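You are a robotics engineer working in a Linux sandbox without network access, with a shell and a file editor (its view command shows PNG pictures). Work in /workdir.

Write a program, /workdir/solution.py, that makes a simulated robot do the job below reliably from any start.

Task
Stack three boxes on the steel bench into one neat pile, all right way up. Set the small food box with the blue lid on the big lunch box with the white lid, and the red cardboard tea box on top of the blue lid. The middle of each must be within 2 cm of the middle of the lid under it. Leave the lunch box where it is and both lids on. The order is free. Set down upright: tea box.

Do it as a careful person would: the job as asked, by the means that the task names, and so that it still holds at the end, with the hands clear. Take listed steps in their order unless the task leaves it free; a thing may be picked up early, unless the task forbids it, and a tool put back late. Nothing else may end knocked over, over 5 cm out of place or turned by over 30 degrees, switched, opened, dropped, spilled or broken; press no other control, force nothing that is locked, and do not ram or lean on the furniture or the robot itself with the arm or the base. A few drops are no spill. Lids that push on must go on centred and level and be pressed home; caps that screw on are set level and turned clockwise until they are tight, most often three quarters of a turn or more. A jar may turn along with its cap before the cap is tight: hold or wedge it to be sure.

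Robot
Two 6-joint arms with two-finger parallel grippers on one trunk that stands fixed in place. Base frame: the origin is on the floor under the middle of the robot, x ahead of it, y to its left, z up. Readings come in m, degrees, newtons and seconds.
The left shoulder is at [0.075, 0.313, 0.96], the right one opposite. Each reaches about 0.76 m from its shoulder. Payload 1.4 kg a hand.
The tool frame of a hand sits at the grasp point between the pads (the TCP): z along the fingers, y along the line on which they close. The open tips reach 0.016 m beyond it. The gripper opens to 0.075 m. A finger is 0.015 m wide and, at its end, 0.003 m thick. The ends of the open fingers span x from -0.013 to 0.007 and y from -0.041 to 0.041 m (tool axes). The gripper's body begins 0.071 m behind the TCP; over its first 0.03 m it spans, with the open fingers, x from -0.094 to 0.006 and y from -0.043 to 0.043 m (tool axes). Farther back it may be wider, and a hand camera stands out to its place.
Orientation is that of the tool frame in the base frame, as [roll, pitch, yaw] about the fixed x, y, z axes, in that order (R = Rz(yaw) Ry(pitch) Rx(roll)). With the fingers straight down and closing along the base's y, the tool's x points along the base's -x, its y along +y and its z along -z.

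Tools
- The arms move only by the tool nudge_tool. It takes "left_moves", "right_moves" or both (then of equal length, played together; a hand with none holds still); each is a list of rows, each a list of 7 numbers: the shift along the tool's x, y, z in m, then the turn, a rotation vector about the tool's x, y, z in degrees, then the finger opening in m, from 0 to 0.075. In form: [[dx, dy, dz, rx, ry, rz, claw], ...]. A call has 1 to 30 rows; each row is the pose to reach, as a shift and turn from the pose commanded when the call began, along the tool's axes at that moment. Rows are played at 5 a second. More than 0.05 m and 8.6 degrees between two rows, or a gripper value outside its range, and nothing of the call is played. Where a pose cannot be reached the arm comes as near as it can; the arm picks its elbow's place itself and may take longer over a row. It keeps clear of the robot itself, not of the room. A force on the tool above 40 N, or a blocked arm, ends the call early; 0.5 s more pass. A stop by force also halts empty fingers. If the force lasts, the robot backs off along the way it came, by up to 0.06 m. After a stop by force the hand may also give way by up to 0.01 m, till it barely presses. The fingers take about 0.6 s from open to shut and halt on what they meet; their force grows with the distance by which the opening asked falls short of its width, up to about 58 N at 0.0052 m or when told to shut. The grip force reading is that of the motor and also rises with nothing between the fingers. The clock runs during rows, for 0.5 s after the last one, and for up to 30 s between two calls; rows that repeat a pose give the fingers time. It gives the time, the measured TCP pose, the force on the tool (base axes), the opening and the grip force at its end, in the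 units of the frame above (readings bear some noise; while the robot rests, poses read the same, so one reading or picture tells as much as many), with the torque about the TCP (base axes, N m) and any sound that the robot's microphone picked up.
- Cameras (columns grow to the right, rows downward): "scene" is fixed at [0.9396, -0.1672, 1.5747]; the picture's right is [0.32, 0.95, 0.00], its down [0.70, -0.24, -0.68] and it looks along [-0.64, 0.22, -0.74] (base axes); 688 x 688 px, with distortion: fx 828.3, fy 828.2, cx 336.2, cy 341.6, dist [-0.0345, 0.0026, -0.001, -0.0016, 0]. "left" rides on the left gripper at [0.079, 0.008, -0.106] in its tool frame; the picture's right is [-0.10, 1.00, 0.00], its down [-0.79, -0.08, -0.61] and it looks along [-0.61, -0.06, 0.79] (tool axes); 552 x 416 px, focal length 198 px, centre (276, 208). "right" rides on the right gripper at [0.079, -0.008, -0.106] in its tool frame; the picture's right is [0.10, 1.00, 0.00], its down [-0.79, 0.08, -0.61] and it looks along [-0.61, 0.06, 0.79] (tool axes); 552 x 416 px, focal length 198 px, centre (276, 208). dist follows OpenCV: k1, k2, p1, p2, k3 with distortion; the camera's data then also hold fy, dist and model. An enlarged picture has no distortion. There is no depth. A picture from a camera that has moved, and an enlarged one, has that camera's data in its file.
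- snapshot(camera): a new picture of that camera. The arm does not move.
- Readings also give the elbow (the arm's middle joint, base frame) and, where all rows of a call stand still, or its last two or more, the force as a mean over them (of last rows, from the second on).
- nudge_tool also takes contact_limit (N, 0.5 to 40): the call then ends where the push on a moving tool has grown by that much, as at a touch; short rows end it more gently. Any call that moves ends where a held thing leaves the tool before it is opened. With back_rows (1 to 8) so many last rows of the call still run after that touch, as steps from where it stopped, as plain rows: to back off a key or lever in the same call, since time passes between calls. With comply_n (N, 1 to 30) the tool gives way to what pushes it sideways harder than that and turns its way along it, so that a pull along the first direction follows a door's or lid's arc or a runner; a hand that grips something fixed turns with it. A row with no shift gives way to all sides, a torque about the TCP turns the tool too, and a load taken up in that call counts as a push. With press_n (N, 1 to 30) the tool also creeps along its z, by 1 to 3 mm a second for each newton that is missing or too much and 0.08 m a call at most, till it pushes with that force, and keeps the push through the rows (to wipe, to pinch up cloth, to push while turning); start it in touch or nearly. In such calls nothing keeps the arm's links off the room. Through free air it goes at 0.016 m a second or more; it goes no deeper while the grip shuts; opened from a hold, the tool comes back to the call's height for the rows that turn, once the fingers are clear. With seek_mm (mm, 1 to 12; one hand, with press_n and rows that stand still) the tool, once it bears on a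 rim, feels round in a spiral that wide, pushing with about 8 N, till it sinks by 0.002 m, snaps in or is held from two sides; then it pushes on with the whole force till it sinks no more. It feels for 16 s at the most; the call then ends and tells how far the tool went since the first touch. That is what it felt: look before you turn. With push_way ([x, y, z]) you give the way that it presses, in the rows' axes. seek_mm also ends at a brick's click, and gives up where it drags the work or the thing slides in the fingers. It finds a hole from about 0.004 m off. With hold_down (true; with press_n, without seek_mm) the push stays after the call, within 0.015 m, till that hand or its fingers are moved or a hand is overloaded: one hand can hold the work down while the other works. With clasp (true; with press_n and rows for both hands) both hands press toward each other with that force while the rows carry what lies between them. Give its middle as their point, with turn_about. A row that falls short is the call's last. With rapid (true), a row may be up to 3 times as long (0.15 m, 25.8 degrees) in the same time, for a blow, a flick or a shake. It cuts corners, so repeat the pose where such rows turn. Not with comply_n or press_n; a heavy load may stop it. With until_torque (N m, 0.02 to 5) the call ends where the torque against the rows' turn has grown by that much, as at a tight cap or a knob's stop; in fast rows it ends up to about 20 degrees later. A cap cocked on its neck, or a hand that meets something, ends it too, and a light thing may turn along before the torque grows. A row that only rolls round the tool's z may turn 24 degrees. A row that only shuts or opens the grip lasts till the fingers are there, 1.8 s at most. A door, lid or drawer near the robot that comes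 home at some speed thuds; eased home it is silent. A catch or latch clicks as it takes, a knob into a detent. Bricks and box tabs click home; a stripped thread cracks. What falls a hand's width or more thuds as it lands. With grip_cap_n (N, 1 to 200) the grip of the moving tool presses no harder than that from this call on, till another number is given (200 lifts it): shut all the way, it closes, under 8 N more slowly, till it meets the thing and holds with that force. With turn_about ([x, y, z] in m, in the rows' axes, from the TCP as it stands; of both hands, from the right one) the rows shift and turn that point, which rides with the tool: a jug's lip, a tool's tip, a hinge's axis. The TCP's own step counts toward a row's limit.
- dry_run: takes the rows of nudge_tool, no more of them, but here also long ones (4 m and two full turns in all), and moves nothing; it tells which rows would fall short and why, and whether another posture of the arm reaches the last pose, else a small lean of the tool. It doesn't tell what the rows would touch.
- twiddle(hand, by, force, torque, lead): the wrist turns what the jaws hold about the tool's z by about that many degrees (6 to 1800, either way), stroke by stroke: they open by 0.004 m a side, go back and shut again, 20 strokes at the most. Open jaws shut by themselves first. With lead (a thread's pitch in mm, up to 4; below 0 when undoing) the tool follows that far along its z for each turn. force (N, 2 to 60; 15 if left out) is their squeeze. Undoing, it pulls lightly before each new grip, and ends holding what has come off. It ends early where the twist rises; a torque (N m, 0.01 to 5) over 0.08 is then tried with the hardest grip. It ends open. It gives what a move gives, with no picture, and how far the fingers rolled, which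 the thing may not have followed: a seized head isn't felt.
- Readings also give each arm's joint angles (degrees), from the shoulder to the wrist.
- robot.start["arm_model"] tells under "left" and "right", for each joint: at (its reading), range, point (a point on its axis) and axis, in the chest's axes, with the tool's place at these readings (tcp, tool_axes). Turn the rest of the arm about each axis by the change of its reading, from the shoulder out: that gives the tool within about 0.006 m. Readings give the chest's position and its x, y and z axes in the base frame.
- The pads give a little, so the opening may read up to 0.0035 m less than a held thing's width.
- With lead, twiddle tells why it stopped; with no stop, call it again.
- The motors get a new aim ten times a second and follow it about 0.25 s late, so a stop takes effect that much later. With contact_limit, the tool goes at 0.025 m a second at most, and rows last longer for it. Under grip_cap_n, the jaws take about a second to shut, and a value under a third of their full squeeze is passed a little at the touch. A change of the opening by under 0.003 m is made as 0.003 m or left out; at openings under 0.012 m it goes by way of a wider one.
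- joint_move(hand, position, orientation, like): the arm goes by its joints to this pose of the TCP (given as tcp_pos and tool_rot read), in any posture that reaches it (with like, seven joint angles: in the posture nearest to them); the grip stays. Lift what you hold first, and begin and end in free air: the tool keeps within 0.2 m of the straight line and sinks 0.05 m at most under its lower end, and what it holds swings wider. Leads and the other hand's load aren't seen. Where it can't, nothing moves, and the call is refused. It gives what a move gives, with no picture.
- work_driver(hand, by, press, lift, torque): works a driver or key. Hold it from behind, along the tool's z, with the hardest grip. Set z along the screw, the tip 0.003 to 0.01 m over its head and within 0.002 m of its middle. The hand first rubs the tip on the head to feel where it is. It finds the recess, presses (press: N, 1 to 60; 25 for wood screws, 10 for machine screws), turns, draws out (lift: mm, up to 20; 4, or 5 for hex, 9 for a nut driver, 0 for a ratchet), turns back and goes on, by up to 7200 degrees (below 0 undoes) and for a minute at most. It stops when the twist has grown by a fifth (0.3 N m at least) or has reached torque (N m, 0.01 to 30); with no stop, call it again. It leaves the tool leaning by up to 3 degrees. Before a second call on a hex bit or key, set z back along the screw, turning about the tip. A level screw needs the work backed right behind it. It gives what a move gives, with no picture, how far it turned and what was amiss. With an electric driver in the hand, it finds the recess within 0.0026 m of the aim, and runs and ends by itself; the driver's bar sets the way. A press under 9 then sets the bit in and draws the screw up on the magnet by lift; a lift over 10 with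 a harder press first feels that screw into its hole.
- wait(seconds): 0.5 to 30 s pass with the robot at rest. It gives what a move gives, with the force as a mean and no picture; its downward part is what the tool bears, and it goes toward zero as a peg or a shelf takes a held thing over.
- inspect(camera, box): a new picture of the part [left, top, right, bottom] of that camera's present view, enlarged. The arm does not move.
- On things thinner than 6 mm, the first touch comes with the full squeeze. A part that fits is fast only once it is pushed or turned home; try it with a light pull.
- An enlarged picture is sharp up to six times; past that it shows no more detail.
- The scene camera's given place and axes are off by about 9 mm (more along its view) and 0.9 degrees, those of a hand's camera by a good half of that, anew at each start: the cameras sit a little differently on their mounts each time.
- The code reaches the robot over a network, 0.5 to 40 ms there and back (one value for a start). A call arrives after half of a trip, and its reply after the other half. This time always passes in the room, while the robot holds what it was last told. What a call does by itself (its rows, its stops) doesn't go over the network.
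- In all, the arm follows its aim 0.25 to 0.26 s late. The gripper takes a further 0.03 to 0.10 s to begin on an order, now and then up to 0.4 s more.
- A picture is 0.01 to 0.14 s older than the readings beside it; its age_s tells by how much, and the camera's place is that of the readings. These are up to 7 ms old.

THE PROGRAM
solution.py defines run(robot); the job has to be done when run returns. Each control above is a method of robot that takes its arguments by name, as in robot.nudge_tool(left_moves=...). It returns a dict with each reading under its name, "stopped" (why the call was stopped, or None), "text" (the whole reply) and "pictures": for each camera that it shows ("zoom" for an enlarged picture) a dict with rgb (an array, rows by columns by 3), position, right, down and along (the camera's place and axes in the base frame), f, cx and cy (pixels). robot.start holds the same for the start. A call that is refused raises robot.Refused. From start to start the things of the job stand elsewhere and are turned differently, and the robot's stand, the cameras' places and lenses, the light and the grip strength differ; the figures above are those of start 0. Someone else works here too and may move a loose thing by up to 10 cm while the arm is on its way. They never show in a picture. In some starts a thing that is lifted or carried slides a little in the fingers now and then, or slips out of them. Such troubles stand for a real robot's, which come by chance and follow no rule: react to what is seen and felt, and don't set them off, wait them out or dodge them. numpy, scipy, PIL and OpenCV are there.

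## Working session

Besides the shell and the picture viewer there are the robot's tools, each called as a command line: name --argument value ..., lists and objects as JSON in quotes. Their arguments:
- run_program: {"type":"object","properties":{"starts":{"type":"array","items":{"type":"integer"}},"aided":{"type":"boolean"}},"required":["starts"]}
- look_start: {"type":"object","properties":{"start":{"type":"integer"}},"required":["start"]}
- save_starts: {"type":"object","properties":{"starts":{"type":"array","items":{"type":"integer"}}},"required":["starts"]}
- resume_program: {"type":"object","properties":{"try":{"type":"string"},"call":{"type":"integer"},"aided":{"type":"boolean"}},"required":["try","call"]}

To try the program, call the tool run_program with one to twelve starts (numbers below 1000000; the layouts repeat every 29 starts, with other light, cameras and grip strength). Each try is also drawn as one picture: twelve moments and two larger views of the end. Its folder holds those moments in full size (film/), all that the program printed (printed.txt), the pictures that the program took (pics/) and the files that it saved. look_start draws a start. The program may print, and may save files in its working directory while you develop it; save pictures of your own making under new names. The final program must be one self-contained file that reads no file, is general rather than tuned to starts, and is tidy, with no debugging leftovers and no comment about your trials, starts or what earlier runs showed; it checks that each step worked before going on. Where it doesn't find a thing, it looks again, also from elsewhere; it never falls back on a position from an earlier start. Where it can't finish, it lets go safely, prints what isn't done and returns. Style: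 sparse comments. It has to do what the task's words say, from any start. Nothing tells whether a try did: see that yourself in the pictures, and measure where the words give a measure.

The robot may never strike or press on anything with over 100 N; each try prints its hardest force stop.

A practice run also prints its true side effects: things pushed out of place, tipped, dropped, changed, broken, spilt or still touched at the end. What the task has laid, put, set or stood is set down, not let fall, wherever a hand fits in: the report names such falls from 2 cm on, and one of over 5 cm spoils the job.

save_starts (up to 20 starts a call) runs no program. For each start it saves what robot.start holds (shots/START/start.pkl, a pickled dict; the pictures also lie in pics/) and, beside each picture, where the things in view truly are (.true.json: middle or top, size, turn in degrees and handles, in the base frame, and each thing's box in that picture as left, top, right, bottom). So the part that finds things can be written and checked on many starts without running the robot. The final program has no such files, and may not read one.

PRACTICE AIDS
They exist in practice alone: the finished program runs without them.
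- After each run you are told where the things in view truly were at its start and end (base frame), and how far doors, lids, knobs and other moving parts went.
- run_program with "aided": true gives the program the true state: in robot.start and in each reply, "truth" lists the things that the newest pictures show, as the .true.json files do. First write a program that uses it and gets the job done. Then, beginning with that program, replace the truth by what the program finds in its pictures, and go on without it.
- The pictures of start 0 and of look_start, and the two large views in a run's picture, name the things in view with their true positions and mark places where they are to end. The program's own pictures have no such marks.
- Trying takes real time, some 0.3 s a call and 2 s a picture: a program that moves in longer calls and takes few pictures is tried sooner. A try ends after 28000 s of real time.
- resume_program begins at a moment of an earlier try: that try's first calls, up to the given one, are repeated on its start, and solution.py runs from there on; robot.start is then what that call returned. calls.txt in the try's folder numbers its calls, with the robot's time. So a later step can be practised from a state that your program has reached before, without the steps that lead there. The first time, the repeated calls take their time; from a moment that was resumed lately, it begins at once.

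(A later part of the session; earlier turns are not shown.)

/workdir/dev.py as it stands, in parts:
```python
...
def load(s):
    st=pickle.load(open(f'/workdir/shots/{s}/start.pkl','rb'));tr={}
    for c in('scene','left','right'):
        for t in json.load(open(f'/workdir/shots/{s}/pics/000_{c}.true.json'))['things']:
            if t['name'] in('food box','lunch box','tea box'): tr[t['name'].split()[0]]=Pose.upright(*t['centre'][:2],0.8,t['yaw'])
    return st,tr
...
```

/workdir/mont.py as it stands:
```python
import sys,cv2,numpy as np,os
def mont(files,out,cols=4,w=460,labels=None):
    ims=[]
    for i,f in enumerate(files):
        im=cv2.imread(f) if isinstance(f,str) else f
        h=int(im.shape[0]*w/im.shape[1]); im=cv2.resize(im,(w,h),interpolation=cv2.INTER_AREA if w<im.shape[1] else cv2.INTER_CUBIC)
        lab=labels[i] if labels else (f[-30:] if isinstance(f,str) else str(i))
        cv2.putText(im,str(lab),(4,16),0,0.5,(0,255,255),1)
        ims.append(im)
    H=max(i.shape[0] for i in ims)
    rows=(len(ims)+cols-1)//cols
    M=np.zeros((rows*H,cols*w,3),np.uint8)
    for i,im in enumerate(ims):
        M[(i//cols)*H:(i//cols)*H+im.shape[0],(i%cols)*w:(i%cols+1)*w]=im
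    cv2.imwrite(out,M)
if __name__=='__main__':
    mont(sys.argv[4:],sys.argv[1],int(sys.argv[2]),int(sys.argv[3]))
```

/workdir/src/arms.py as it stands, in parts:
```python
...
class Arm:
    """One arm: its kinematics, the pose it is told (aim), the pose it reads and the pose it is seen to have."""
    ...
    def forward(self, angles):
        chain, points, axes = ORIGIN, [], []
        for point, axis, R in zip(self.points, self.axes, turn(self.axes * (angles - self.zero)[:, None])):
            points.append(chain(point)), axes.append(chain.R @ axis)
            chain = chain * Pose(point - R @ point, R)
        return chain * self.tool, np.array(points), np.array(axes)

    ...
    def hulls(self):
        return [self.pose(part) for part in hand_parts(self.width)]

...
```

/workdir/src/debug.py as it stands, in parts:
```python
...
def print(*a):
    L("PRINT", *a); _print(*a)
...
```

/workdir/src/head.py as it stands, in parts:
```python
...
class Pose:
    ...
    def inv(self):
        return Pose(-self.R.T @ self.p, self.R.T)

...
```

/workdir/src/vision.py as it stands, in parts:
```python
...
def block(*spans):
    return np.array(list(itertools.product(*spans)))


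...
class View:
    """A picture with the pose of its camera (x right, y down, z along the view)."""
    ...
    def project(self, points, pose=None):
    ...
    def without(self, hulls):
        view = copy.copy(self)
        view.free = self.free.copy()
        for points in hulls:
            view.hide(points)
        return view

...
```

run_program --starts '[0,1,2,3]' --aided true

```text
start 0: the program ran to its end; ended at 106 s after 93 calls; force stops 0; side effects: none; picture: runs/014_start0/film.png
truly, at the start (base frame, m): food box middle [0.48, 0.22, 0.83], turned -90.0 degrees; lid middle [0.49, -0.01, 0.861], turned -90.0 degrees; tea box middle [0.509, -0.169, 0.839], turned 0.0 degrees; lid middle [0.48, 0.22, 0.859], turned -90.0 degrees; lunch box middle [0.49, -0.01, 0.831], turned -90.0 degrees; mug middle [0.65, -0.125, 0.847], turned -70.0 degrees
truly, at the end (base frame, m): food box middle [0.498, -0.011, 0.896], turned -93.0 degrees; lid middle [0.49, -0.01, 0.861], turned -90.0 degrees; tea box middle [0.495, -0.009, 0.973], turned 83.0 degrees; lid middle [0.498, -0.011, 0.925], turned -93.0 degrees
truly, parts that move: top bench unit drawer slides from 0 (shut) to 605 (open) mm: 0 at the start, 0 to 0 on the way, 0 at the end; second bench unit drawer slides from 0 (shut) to 605 (open) mm: 0 at the start, 0 to 0 on the way, 0 at the end; kettle switch turns from 0 (shut) to 14 (open) degrees: 0 at the start, 0 to 0 on the way, 0 at the end; toaster browning dial turns from 0 (shut) to 250 (open) degrees: 100 at the start, 100 to 100 on the way, 100 at the end; toaster lever slides from 0 (shut) to 76 (open) mm: -0 at the start, -0 to -0 on the way, -0 at the end; kettle lid turns from 0 (shut) to 82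 (open) degrees: -0 at the start, -0 to -0 on the way, -0 at the end
Done: the three boxes are stacked.

start 1: the program ran to its end; ended at 116 s after 115 calls; force stops 0; side effects: none; picture: runs/014_start1/film.png
truly, at the start (base frame, m): food box middle [0.48, 0.22, 0.83], turned -90.0 degrees; lid middle [0.49, -0.01, 0.861], turned -90.0 degrees; tea box middle [0.478, -0.315, 0.839], turned 0.0 degrees; lid middle [0.48, 0.22, 0.859], turned -90.0 degrees; lunch box middle [0.49, -0.01, 0.831], turned -90.0 degrees; mug middle [0.65, -0.125, 0.847], turned -70.0 degrees
truly, at the end (base frame, m): food box middle [0.494, -0.013, 0.896], turned -88.0 degrees; lid middle [0.49, -0.01, 0.861], turned -90.0 degrees; tea box middle [0.468, -0.31, 0.839], turned 4.0 degrees; lid middle [0.494, -0.013, 0.925], turned -88.0 degrees
truly, parts that move: toaster cancel button slides from 0 (shut) to 2 (open) mm: -0 at the start, -0 to -0 on the way, -0 at the end; toaster browning dial turns from 0 (shut) to 250 (open) degrees: 100 at the start, 100 to 100 on the way, 100 at the end; top bench unit drawer slides from 0 (shut) to 605 (open) mm: 0 at the start, 0 to 0 on the way, 0 at the end; second bench unit drawer slides from 0 (shut) to 605 (open) mm: 0 at the start, 0 to 0 on the way, 0 at the end; toaster lever slides from 0 (shut) to 76 (open) mm: -0 at the start, -0 to -0 on the way, -0 at the end
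Trying again: the tea box left the fingers.
Trying again: the tea box has moved.
Trying again: the tea box is not where it was.
Trying again: the tea box is not where it was.
Trying again: the tea box is not where it was.
Not done: too many attempts failed.

start 2: the program ran to its end; ended at 133 s after 122 calls; force stops 0; side effects: none; picture: runs/014_start2/film.png
truly, at the start (base frame, m): food box middle [0.43, 0.22, 0.83], turned -90.0 degrees; lid middle [0.44, -0.01, 0.861], turned -90.0 degrees; tea box middle [0.407, -0.264, 0.839], turned 0.0 degrees; lid middle [0.43, 0.22, 0.859], turned -90.0 degrees; lunch box middle [0.44, -0.01, 0.831], turned -90.0 degrees; mug middle [0.6, -0.125, 0.847], turned -70.0 degrees; tumbler middle [0.6, -0.25, 0.846], turned -90.0 degrees; handleless tea cup middle [0.585, -0.335, 0.839], turned -90.0 degrees
truly, at the end (base frame, m): food box middle [0.449, -0.012, 0.896], turned -90.0 degrees; lid middle [0.44, -0.01, 0.861], turned -90.0 degrees; tea box middle [0.451, -0.006, 0.973], turned 88.0 degrees; lid middle [0.449, -0.012, 0.925], turned -90.0 degrees; teapot lid middle [0.62, -0.458, 0.903], turned 80.0 degrees
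truly, parts that move: toaster cancel button slides from 0 (shut) to 2 (open) mm: -0 at the start, -0 to -0 on the way, -0 at the end; toaster browning dial turns from 0 (shut) to 250 (open) degrees: 100 at the start, 100 to 100 on the way, 100 at the end; top bench unit drawer slides from 0 (shut) to 605 (open) mm: 0 at the start, 0 to 0 on the way, 0 at the end; kettle switch turns from 0 (shut) to 14 (open) degrees: 0 at the start, 0 to 0 on the way, 0 at the end; second bench unit drawer slides from 0 (shut) to 605 (open) mm: 0 at the start, 0 to 0 on the way, 0 at the end; toaster lever slides from 0 (shut) to 76 (open) mm: -0 at the start, -0 to -0 on the way, -0 at the end
Done: the three boxes are stacked.

start 3: the program ran to its end; ended at 225 s after 196 calls; force stops 0; side effects: none; picture: runs/014_start3/film.png
truly, at the start (base frame, m): food box middle [0.48, 0.22, 0.83], turned -90.0 degrees; lid middle [0.49, -0.01, 0.861], turned -90.0 degrees; tea box middle [0.47, -0.247, 0.839], turned 0.0 degrees; lid middle [0.48, 0.22, 0.859], turned -90.0 degrees; handleless tea cup middle [0.635, -0.335, 0.839], turned -90.0 degrees; lunch box middle [0.49, -0.01, 0.831], turned -90.0 degrees; tumbler middle [0.65, -0.25, 0.846], turned -90.0 degrees; mug middle [0.65, -0.125, 0.847], turned -70.0 degrees; teapot lid middle [0.67, -0.458, 0.903], turned 80.0 degrees; teapot middle [0.67, -0.46, 0.847], turned 80.0 degrees
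truly, at the end (base frame, m): food box middle [0.506, -0.015, 0.896], turned -87.0 degrees; lid middle [0.501, -0.012, 0.861], turned -88.0 degrees; tea box middle [0.504, -0.008, 0.973], turned 93.0 degrees; lid middle [0.506, -0.015, 0.925], turned -87.0 degrees
truly, parts that move: toaster cancel button slides from 0 (shut) to 2 (open) mm: -0 at the start, -0 to -0 on the way, -0 at the end; top bench unit drawer slides from 0 (shut) to 605 (open) mm: 0 at the start, 0 to 0 on the way, 0 at the end; kettle switch turns from 0 (shut) to 14 (open) degrees: 0 at the start, 0 to 0 on the way, 0 at the end; second bench unit drawer slides from 0 (shut) to 605 (open) mm: 0 at the start, 0 to 0 on the way, 0 at the end; toaster browning dial turns from 0 (shut) to 250 (open) degrees: 100 at the start, 100 to 100 on the way, 100 at the end; toaster lever slides from 0 (shut) to 76 (open) mm: -0 at the start, -0 to -0 on the way, -0 at the end
Trying again: the food box is not where it was.
Trying again: the hand can't get at the tea box.
Trying again: the hand can't get at the food box.
Not done: too many attempts failed.
```

```bash
cd /workdir; cat > lg <<'E'
#!/bin/bash
# lg run_dir from to [all]
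f=runs/$1/log.txt
if [ "$4" = all ]; then p='XXXX'; else p=' shift \|  go \|   track\|   search\| lower to\|  scan'; fi
grep -v "$p" $f | awk -v a=${2:-0} -v b=${3:-9999} '$1>=a && $1<=b' | sed 's/ t0\.0//g; s/  */ /g; s/ t0 / /g; s/\[ /[/g; s/ box//g' | cut -c1-${W:-170}
E
chmod +x lg; ./lg 014_start1 55 100; echo; ./lg 014_start3 0 150 | grep -v " true\| locate" 
```

```text
 55.5 survey lunc [0.489 -0.011 0.8 ] y90.2 | food [0.493 -0.013 0.866] y-88.2 | tea [0.479 -0.319 0.8 ] y0.3 offsets 4 inf RELERR [-0. 1. -0.] tilt 0/0 RELERR [2. -4. -0
 55.5 true food [0.494, -0.013, 0.896] y-88.0 | tea [0.478, -0.315, 0.839] y0.0 t0
 55.5 plan tea dip 40 heading 0
 58.8 locate tea q [0.8] #13 [0.477 -0.315 0.8 ] y3.7 off 11 err [0. -0. -4.] [0.2 -0.3 0.6]
 58.8 true food [0.494, -0.013, 0.896] y-88.0 | tea [0.478, -0.315, 0.839] y0.0 | lunc [0.49, -0.01, 0.831] y-90.0 t0
 60.8 locate tea q [0.81] #14 [0.479 -0.312 0.8 ] y5.0 off 6 err [-0. -0. -1.] [-0. -0.6 1.3]
 60.8 true food [0.494, -0.013, 0.896] y-88.0 | tea [0.478, -0.315, 0.839] y0.0 | lunc [0.49, -0.01, 0.831] y-90.0 t0
 62.9 locate tea q [0.8] #15 [0.48 -0.309 0.8 ] y5.6 off 4 err [-0. -0. -1.] [-0. -0.8 1.7]
 62.9 true food [0.494, -0.013, 0.896] y-88.0 | tea [0.478, -0.315, 0.839] y0.0 | lunc [0.49, -0.01, 0.831] y-90.0 t0
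 70.8 picked tea w 0.0668 q [-4. 10. 0. 140. -18. 83. -8.]
 73.1 held tea q [0.68 0.58] #17 w 0.0663 drot [1.5 3.5 0.2] dp [-3. 1. -1.] => [0.473 -0.31 0.822] y4.2 t6.7 dz -0 
 73.1 true food [0.494, -0.013, 0.896] y-88.0 | tea [0.475, -0.312, 0.86] y1.0 t8 | lunc [0.49, -0.01, 0.831] y-90.0 t0
 75.6 STOPPED stopped in row 6 (right hand): the held thing left the tool; the commanded pose is now the measured one
 84.1 PRINT Trying again: the tea left the fingers.
 84.1 survey lunc [0.49 -0.005 0.8 ] y90.2 | food [0.494 -0.007 0.866] y-88.2 | tea [0.464 -0.283 0.822] y-2.4 t6.7 offsets 4 inf RELERR [-0. 1. -0.] tilt 0/0 RELERR [1. 
 84.1 true food [0.494, -0.013, 0.896] y-88.0 | tea [0.468, -0.31, 0.839] y4.0 t0
 84.1 plan tea dip 40 heading 0
 87.5 locate tea q [0.64] #19 [0.434 -0.302 0.822] y3.3 t6.7 off 47 err [0. 0. 1.] [-2.9 -0.1 5.4]
 87.5 true food [0.494, -0.013, 0.896] y-88.0 | tea [0.468, -0.31, 0.839] y4.0 | lunc [0.49, -0.01, 0.831] y-90.0 t0
 87.5 plan tea dip 40 heading 0
 89.3 locate tea q [0.53] #20 [0.43 -0.31 0.822] y-2.2 t6.7 off 21 err [-0. 0. 1.] [-3.9 0. 6.3]
 89.3 true food [0.494, -0.013, 0.896] y-88.0 | tea [0.468, -0.31, 0.839] y4.0 | lunc [0.49, -0.01, 0.831] y-90.0 t0
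 91.5 locate tea q [0.55] #21 [0.466 -0.31 0.822] y-3.5 t6.7 off 38 err [-0. 0. 2.] [-4. -0. 6.2]
 91.5 true food [0.494, -0.013, 0.896] y-88.0 | tea [0.468, -0.31, 0.839] y4.0 | lunc [0.49, -0.01, 0.831] y-90.0 t0
 97.9 PRINT Trying again: the tea has moved.
 97.9 survey lunc [0.455 -0.033 0.8 ] y90.2 | food [0.459 -0.035 0.866] y-88.2 | tea [0.43 -0.311 0.822] y-2.4 t6.7 offsets 4 inf RELERR [-0. 1. -0.] tilt 0/0 RELERR [1. 
 97.9 true food [0.494, -0.013, 0.896] y-88.0 | tea [0.468, -0.31, 0.839] y4.0 t0
 97.9 plan tea dip 40 heading 0

 9.1 calibrate right [2.4 -2.5 -4.9] [np.float64(0.4350467383207945), np.float64(0.6922461227206212)]
 13.4 calibrate left [-5.2 -3.3 4.1] [np.float64(0.6654752859415684), np.float64(0.6680198855328153)]
 15.2 survey lunc [0.488 -0.002 0.8 ] y90.2 | food [0.477 0.232 0.8 ] y90.0 | tea [0.47 -0.241 0.8 ] y0.8 offsets inf inf RELERR [-1. 3. -0.] tilt 0/0 RELERR [3. -6. 0.] 
 15.2 plan food dip 12 heading 52
 23.4 TEXT left hand out of reach, approached as far as the arm can: row 6 (row 6: joint 4 at its end (1 is at the shoulder); short by 0.006 m and 0.0 degrees)
 31.4 picked food w 0.017 q [-10. 37. 0. 152. -84. 42. 77.]
 33.0 held food q [0.42 0.72] #5 w 0.0166 drot [1.6 -0. 1.3] dp [2. -0. 4.] => [0.47 0.213 0.839] y-91.0 t11.2 dz -0 
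 38.9 held food q [0.68 0.72 0.75] #8 w 0.0166 drot [1.4 -1. 1.9] dp [-10. -1. 1.] => [0.449 0.048 0.89 ] y-89.4 t10.4 dz -8 RELERR [-0. 1. -2.] tilt 10/8
 42.0 held food q [0.7 0.76 0.79] #11 w 0.0166 drot [1.6 -0.4 1.8] dp [-11. -0. 2.] => [0.484 -0.006 0.888] y-90.9 t9.1 dz -8 RELERR [1. 1. -2.] tilt 9/7
 51.5 set down food [0.489 -0.012 0.866] y90.4 tool [0.434 -0.02 0.933] y-128.7 t98.1 q [34. 28. 0. 140. -71. 84. 91.]
 58.7 survey lunc [0.489 -0.012 0.8 ] y90.2 | food [0.493 -0.016 0.866] y-89.3 | tea [0.471 -0.251 0.8 ] y0.8 offsets 6 inf RELERR [1. -1. -0.] tilt 0/0 RELERR [1. -1. -0
 58.7 plan tea dip 40 heading 0
 73.2 picked tea w 0.0651 q [11. 9. 0. 139. -17. 100. 11.]
 75.7 held tea q [0.68 0.54] #17 w 0.0651 drot [-1.4 -4. 0.9] dp [-2. 0. -4.] => [0.478 -0.247 0.833] y-2.4 t1.5 dz -0 
 95.6 held tea q [0.6 0.58] #20 w 0.0651 drot [-1.4 0.6 1.6] dp [1. -0. -1.] => [0.47 -0.25 0.95] y-3.5 t6.7 dz -0 
 100.1 held tea q [0.68 0.55] #22 w 0.0651 drot [-0.8 -0.3 1.3] dp [1. 0. -0.] => [0.478 -0.249 0.816] y-3.0 t0.4 dz -0 
 107.9 set down tea [0.477 -0.249 0.8 ] y-2.9 tool [0.458 -0.245 0.847] y178.8 t128.3 q [11. 12. 0. 139. -22. 101. 10.]
 115.3 PRINT Trying again: the food is not where it was.
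 115.3 survey lunc [0.499 -0.004 0.8 ] y90.0 | food [0.518 -0.02 0.866] y-90.0 | tea [0.497 -0.243 0.8 ] y0.4 offsets 25 inf RELERR [1. -1. -0.] tilt 0/0 RELERR [2. -1. -
 115.3 plan food dip 12 heading 60
 131.6 picked food w 0.0166 q [34. 29. 0. 134. -65. 90. 91.]
 134.5 held food q [0.73 0.76] #28 w 0.0166 drot [2.6 -4.9 0.2] dp [-1. 0. 7.] => [0.513 -0.019 0.903] y-88.5 t10.8 dz -0 
 137.8 held food q [0.72 0.76 0.72] #31 w 0.0166 drot [1.8 -5.4 1.4] dp [-0. -1. 7.] => [0.454 0.03 0.897] y-89.4 t9.0 dz -8 RELERR [-0. -0. -2.] tilt 9/6
 141.9 held food q [0.73 0.78 0.81] #34 w 0.0163 drot [3.3 -5.5 1.4] dp [-0. -0. 7.] => [0.496 -0.006 0.891] y-88.1 t7.3 dz -9 RELERR [-0. 0. -2.] tilt 7/7
```

```bash
cd /workdir; ./lg 014_start1 73 84 all;  ./lg 014_start3 75 100 all; ./lg 014_start3 150 230 | grep -v locate; ./lg 014_start2 0 230 | grep "survey\|RELERR\|PRINT\|set down"; grep -n "" runs/014_start1/calls.txt | sed -n 70,80p
```

```text
 73.1 go r 2 calls [0.45 -0.312 0.871] miss [1. -0. 0.] lag [10. 1. 14.] w 0.0663 F [1.9, -0.3, -2.8]
 73.1 held tea q [0.68 0.58] #17 w 0.0663 drot [1.5 3.5 0.2] dp [-3. 1. -1.] => [0.473 -0.31 0.822] y4.2 t6.7 dz -0 
 73.1 true food [0.494, -0.013, 0.896] y-88.0 | tea [0.475, -0.312, 0.86] y1.0 t8 | lunc [0.49, -0.01, 0.831] y-90.0 t0
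 75.6 STOPPED stopped in row 6 (right hand): the held thing left the tool; the commanded pose is now the measured one
 77.8 go r 1 calls [0.456 -0.313 1.016] miss [0. 1. 1.] lag [0. 1. 5.] w 0.012 F [3.4, -0.6, 0.5]
 79.8 go r 2 calls [0.452 -0.313 1.004] miss [0. 0. 2.] lag [-1. -1. 3.] w 0.0 F [1.5, 0.4, -1.2]
 75.7 go r 2 calls [0.45 -0.246 0.872] miss [-1. -0. -0.] lag [9. 1. 15.] w 0.0651 F [0.6, -0.3, -4.3]
 75.7 held tea q [0.68 0.54] #17 w 0.0651 drot [-1.4 -4. 0.9] dp [-2. 0. -4.] => [0.478 -0.247 0.833] y-2.4 t1.5 dz -0 
 75.7 true food [0.493, -0.014, 0.896] y-89.0 | tea [0.471, -0.247, 0.863] y0.0 t3 | lunc [0.49, -0.01, 0.831] y-90.0 t0
 78.7 go r 1 calls [0.448 -0.247 1.006] miss [3. 0. 1.] lag [6. 1. 16.] w 0.0651 F [0.9, -0.3, -3.7]
 86.4 go r 4 calls [0.492 -0.078 1.003] miss [0. -0. 3.] lag [-1. 5. 14.] w 0.0651 F [1.7, -0.3, -1.6]
 86.4 track food q 0.21 [0.514 0.025 0.866] y-103.3
 86.4 track food q 0.01 [0.624 -0.008 0.866] y-44.0
 86.4 locate FAILED food [0.31] #18
 86.4 true food [0.493, -0.014, 0.896] y-89.0 | tea [0.494, -0.059, 0.99] y92.0 t3 | lunc [0.49, -0.01, 0.831] y-90.0 t0
 90.1 go r 2 calls [0.493 -0.076 1.003] miss [-0. -1. 7.] lag [0. 2. 5.] w 0.0651 F [3.8, 0.3, 1.2]
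 95.6 go r 2 calls [0.449 -0.248 1.005] miss [3. 1. 1.] lag [7. -1. 11.] w 0.0651 F [-3.3, -1.1, -4.4]
 95.6 held tea q [0.6 0.58] #20 w 0.0651 drot [-1.4 0.6 1.6] dp [1. -0. -1.] => [0.47 -0.25 0.95] y-3.5 t6.7 dz -0 
 95.6 true food [0.509, -0.026, 0.896] y-90.0 | tea [0.467, -0.249, 0.98] y-1.0 t11 | lunc [0.491, -0.011, 0.831] y-90.0 t0
 153.1 set down food [0.499 -0.012 0.866] y92.1 tool [0.446 -0.014 0.931] y-123.4 t97.5 q [34. 29. 0. 139. -72. 89. 91.]
 160.3 survey lunc [0.499 -0.012 0.8 ] y92.0 | food [0.505 -0.017 0.866] y-87.3 | tea [0.487 -0.25 0.8 ] y0.4 offsets 7 inf RELERR [0. -1. 0.] tilt 0/0 RELERR [3. -1. -0.
 160.3 true food [0.506, -0.016, 0.896] y-87.0 | tea [0.486, -0.248, 0.839] y-1.0 t0
 160.3 plan tea dip 34 heading 0
 163.7 true food [0.506, -0.016, 0.896] y-87.0 | tea [0.486, -0.248, 0.839] y-1.0 | lunc [0.501, -0.012, 0.831] y-88.0 t0
 165.4 true food [0.506, -0.016, 0.896] y-87.0 | tea [0.486, -0.248, 0.839] y-1.0 | lunc [0.501, -0.012, 0.831] y-88.0 t0
 168.5 true food [0.506, -0.016, 0.896] y-87.0 | tea [0.486, -0.248, 0.839] y-1.0 | lunc [0.501, -0.012, 0.831] y-88.0 t0
 174.6 picked tea w 0.0648 q [10. 10. 0. 142. -26. 100. 10.]
 177.1 held tea q [0.67 0.54] #40 w 0.0648 drot [-1.2 -3.6 1.1] dp [-2. 0. -1.] => [0.492 -0.248 0.831] y-2.3 t1.1 dz -0 
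 177.1 true food [0.506, -0.016, 0.896] y-87.0 | tea [0.486, -0.249, 0.861] y0.0 t3 | lunc [0.501, -0.012, 0.831] y-88.0 t0
 189.3 true food [0.506, -0.016, 0.896] y-87.0 | tea [0.508, -0.064, 1.0] y93.0 t7 | lunc [0.501, -0.012, 0.831] y-88.0 t0
 189.3 held tea q [0.74 0.09 0.62 0.01] #43 w 0.0648 drot [-0. 2. 0.9] dp [-1. 0. 3.] => [0.506 -0.06 0.963] y92.7 t7.8 dz 1 RELERR [-4. -30. 2.] tilt 8/7
 195.2 true food [0.506, -0.016, 0.896] y-87.0 | tea [0.509, 0.015, 0.988] y89.0 t2 | lunc [0.501, -0.012, 0.831] y-88.0 t0
 195.2 held tea q [0.76 0.14 0. 0.4 ] #46 w 0.0648 drot [0.2 2.4 0.7] dp [-1. 0. 3.] => [0.508 0.024 0.953] y88.8 t1.6 dz 1 RELERR [1. -4. 4.] tilt 2/2
 197.5 true food [0.506, -0.016, 0.896] y-87.0 | tea [0.504, -0.009, 0.989] y92.0 t2 | lunc [0.501, -0.012, 0.831] y-88.0 t0
 197.5 held tea q [0.73 0.18 0.04 0.39] #49 w 0.0648 drot [0.2 2.3 0.8] dp [-1. 0. 3.] => [0.502 -0.002 0.953] y92.6 t1.7 dz 1 RELERR [1. -5. 3.] tilt 2/2
 205.6 set down tea [0.503 -0.003 0.934] y-87.2 tool [0.505 -0.033 0.984] y-86.4 t121.5 q [18. 42. 0. 58. 57. 35. -60.]
 208.9 TEXT right hand out of reach, approached as far as the arm can: row 7 (row 7: joint 4 at its end (1 is at the shoulder); short by 0.008 m and 0.0 degrees)
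 210.4 survey lunc [0.498 0.002 0.8 ] y92.1 | food [0.504 -0.003 0.866] y-86.8 | tea [0.53 0.176 0.8 ] y94.1 offsets 7 inf RELERR [1. -2. -0.] tilt 0/0 RELERR [28. 172. -
 210.4 true food [0.506, -0.015, 0.896] y-87.0 | tea [0.504, -0.008, 0.973] y93.0 t0
 210.4 PRINT Trying again: the hand can't get at the tea.
 217.8 survey lunc [0.498 0.002 0.8 ] y92.1 | food [0.638 0.017 0.8 ] y5.7 | tea [0.53 0.176 0.8 ] y93.8 offsets inf inf RELERR [135. 18. -66.] tilt 0/0 RELERR [-107. 152
 217.8 true food [0.506, -0.015, 0.896] y-87.0 | tea [0.504, -0.008, 0.973] y93.0 | lunc [0.501, -0.012, 0.831] y-88.0 t0
 217.8 PRINT Trying again: the hand can't get at the food.
 225.0 survey lunc [0.498 0.002 0.8 ] y92.1 | food [0.541 -0.029 0.866] y3.0 | tea [0.53 0.176 0.8 ] y93.8 offsets 53 inf RELERR [38. -28. 0.] tilt 0/0 RELERR [-9. 198. -
 225.0 true food [0.506, -0.015, 0.896] y-87.0 | tea [0.504, -0.008, 0.973] y93.0 | lunc [0.501, -0.012, 0.831] y-88.0 t0
 225.0 PRINT Not done: too many attempts failed.
 10.6 survey lunc [0.432 0.007 0.8 ] y89.8 | food [0.423 0.234 0.8 ] y90.0 | tea [0.398 -0.246 0.8 ] y-0.1 offsets inf inf RELERR [1. -3. 0.] tilt 0/0 RELERR [-2. 5. -0.]
 33.9 held food q [0.73 0.78 0.74] #8 w 0.0164 drot [3.4 -0.1 1.9] dp [-3. 0. 7.] => [0.394 0.046 0.888] y-90.3 t9.4 dz -10 RELERR [-1. -2. -2.] tilt 9/9
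 37.0 held food q [0.72 0.78 0.87] #11 w 0.0164 drot [2.5 -1.2 1.9] dp [-2. -0. 6.] => [0.432 -0.004 0.888] y-90.5 t9.4 dz -11 RELERR [-2. 1. -2.] tilt 9/9
 45.8 set down food [0.438 -0.014 0.866] y89.6 tool [0.388 -0.017 0.932] y-128.9 t99.3 q [38. 21. 0. 149. -73. 89. 90.]
 53.0 survey lunc [0.438 -0.014 0.8 ] y89.9 | food [0.445 -0.017 0.866] y-91.2 | tea [0.404 -0.262 0.8 ] y-0.2 offsets 8 inf RELERR [0. 4. 0.] tilt 0/0 RELERR [-2. 2. 0.]
 78.4 held tea q [0.68 0.51 0.45 0.06] #20 w 0.0651 drot [-0.3 -6. 0.2] dp [2. -0. -6.] => [0.445 -0.052 0.962] y89.9 t6.0 dz -1 RELERR [-0. 16. 9.] tilt 6/4
 81.8 held tea q [0.71 0.43 0.27 0.21] #23 w 0.0651 drot [0.5 -8.3 0.1] dp [2. -0. -5.] => [0.445 -0.023 0.953] y88.2 t2.5 dz 1 RELERR [-1. 16. 12.] tilt 2/3
 89.2 set down tea [0.448 -0.025 0.934] y-91.0 tool [0.447 -0.046 0.984] y-90.4 t134.9 q [24. 26. 0. 77. 53. 52. -57.]
 94.6 survey lunc [0.441 -0.02 0.8 ] y90.0 | food [0.449 -0.024 0.866] y-90.9 | tea [0.452 -0.04 0.934] y89.4 offsets 9 16 RELERR [0. 0. -0.] tilt 0/0 RELERR [2. -1. 2.] 
 114.3 held tea q [0.69 0.49 0.66 0.11] #32 w 0.0651 drot [-1. -0.6 -0.4] dp [-0. 0. 1.] => [0.446 -0.067 0.958] y89.9 t3.1 dz -4 RELERR [0. -4. 2.] tilt 3/3
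 118.5 held tea q [0.72 0.44 0.39 0.62] #35 w 0.0651 drot [-0.7 0.3 -0.1] dp [-0. -0. 2.] => [0.448 -0.009 0.953] y88.3 t1.9 dz -4 RELERR [-1. -4. 3.] tilt 2/2
 127.1 set down tea [0.447 -0.003 0.934] y-90.7 tool [0.446 -0.026 0.981] y-91.6 t130.4 q [25. 24. 0. 83. 42. 48. -51.]
 132.5 survey lunc [0.439 0.002 0.8 ] y90.0 | food [0.448 0. 0.866] y-90.5 | tea [0.451 -0. 0.934] y88.5 offsets 9 3 RELERR [0. -0. -0.] tilt 0/0 RELERR [1. -6. 0.] tilt 
 132.5 PRINT Done: the threees are stacked.
70:70 73.1 s snapshot
71:71 75.6 s nudge_tool
72:72 77.8 s nudge_tool
73:73 78.9 s nudge_tool
74:74 79.8 s nudge_tool
75:75 79.9 s snapshot
76:76 79.9 s snapshot
77:77 81.6 s nudge_tool
78:78 82.8 s nudge_tool
79:79 84.1 s joint_move
80:80 84.1 s snapshot
```

View /workdir/runs/014_start3/film.png

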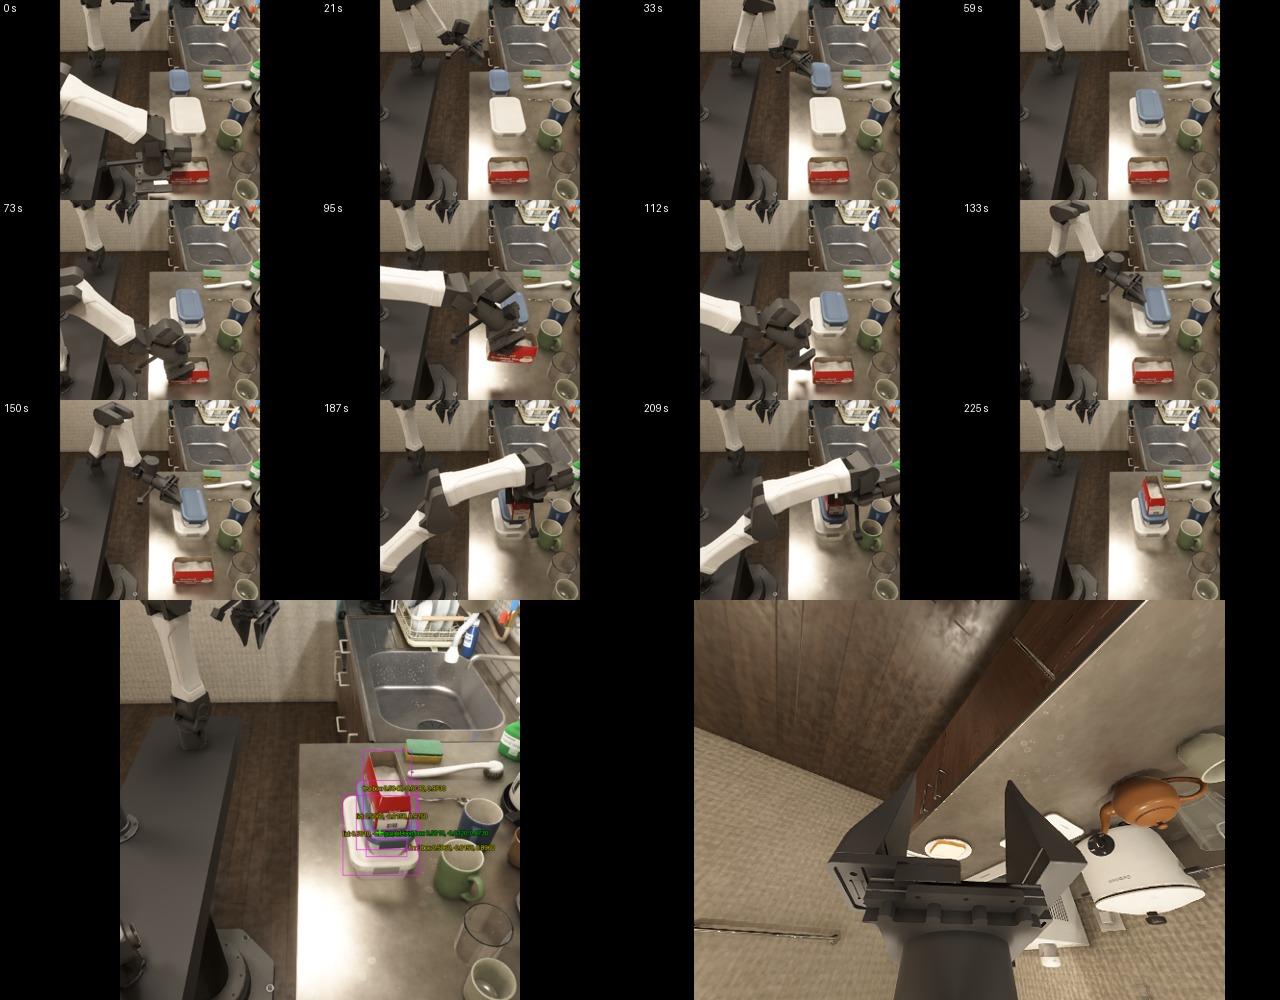

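```bash
cd /workdir; cat > t13.py <<'E'
from dev import *
class R: pass
st,tr=load(3);r=R();r.start=st;a=Arm(r,'right')
q=np.array(st['right_joint angles'])[a.JOINTS]
tool,P,A=a.forward(q);print(P,A,tool.inv()(P),st['right_elbow'],sep='\n')
v=View(st['pictures']['scene']);im=v.rgb[...,::-1].astype(np.uint8).copy()
cube=block(*[(-.04,.04)]*3)
v2=v.without([np.vstack([p+cube,q+cube]) for p,q in zip(P[1:],P[2:])]+a.hulls())
im=(im*(0.5+0.5*v2.free[...,None])).astype(np.uint8)
for x,y in v.project(P): cv2.circle(im,(int(x),int(y)),4,(0,255,0),-1)
im2=cv2.imread(sorted(glob.glob('runs/014_start3/pics/*scene.png'))[-1])[280:520,300:540]
mont([im,im2],'v/a.jpg',2,500)
E
python t13.py
```

```text
[[ 0.06   -0.3001  0.919 ]
 [ 0.08   -0.3002  0.9599]
 [ 0.1163 -0.3004  1.2214]
 [ 0.3494 -0.3016  1.1251]
 [ 0.3894 -0.3018  1.0514]
 [ 0.3502 -0.3019  1.0158]]
[[ 0.      0.      1.    ]
 [ 0.0052  1.      0.    ]
 [ 0.0052  1.      0.    ]
 [ 0.0052  1.     -0.    ]
 [-1.      0.0052 -0.0071]
 [ 0.007  -0.007  -0.9999]]
[[ 0.2469  0.0024 -0.0362]
 [ 0.2266  0.0021 -0.077 ]
 [ 0.1885  0.     -0.3382]
 [-0.0439 -0.0005 -0.2403]
 [-0.0834 -0.0002 -0.1663]
 [-0.0439 -0.     -0.131 ]]
[0.116, -0.2999, 1.2209]
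```

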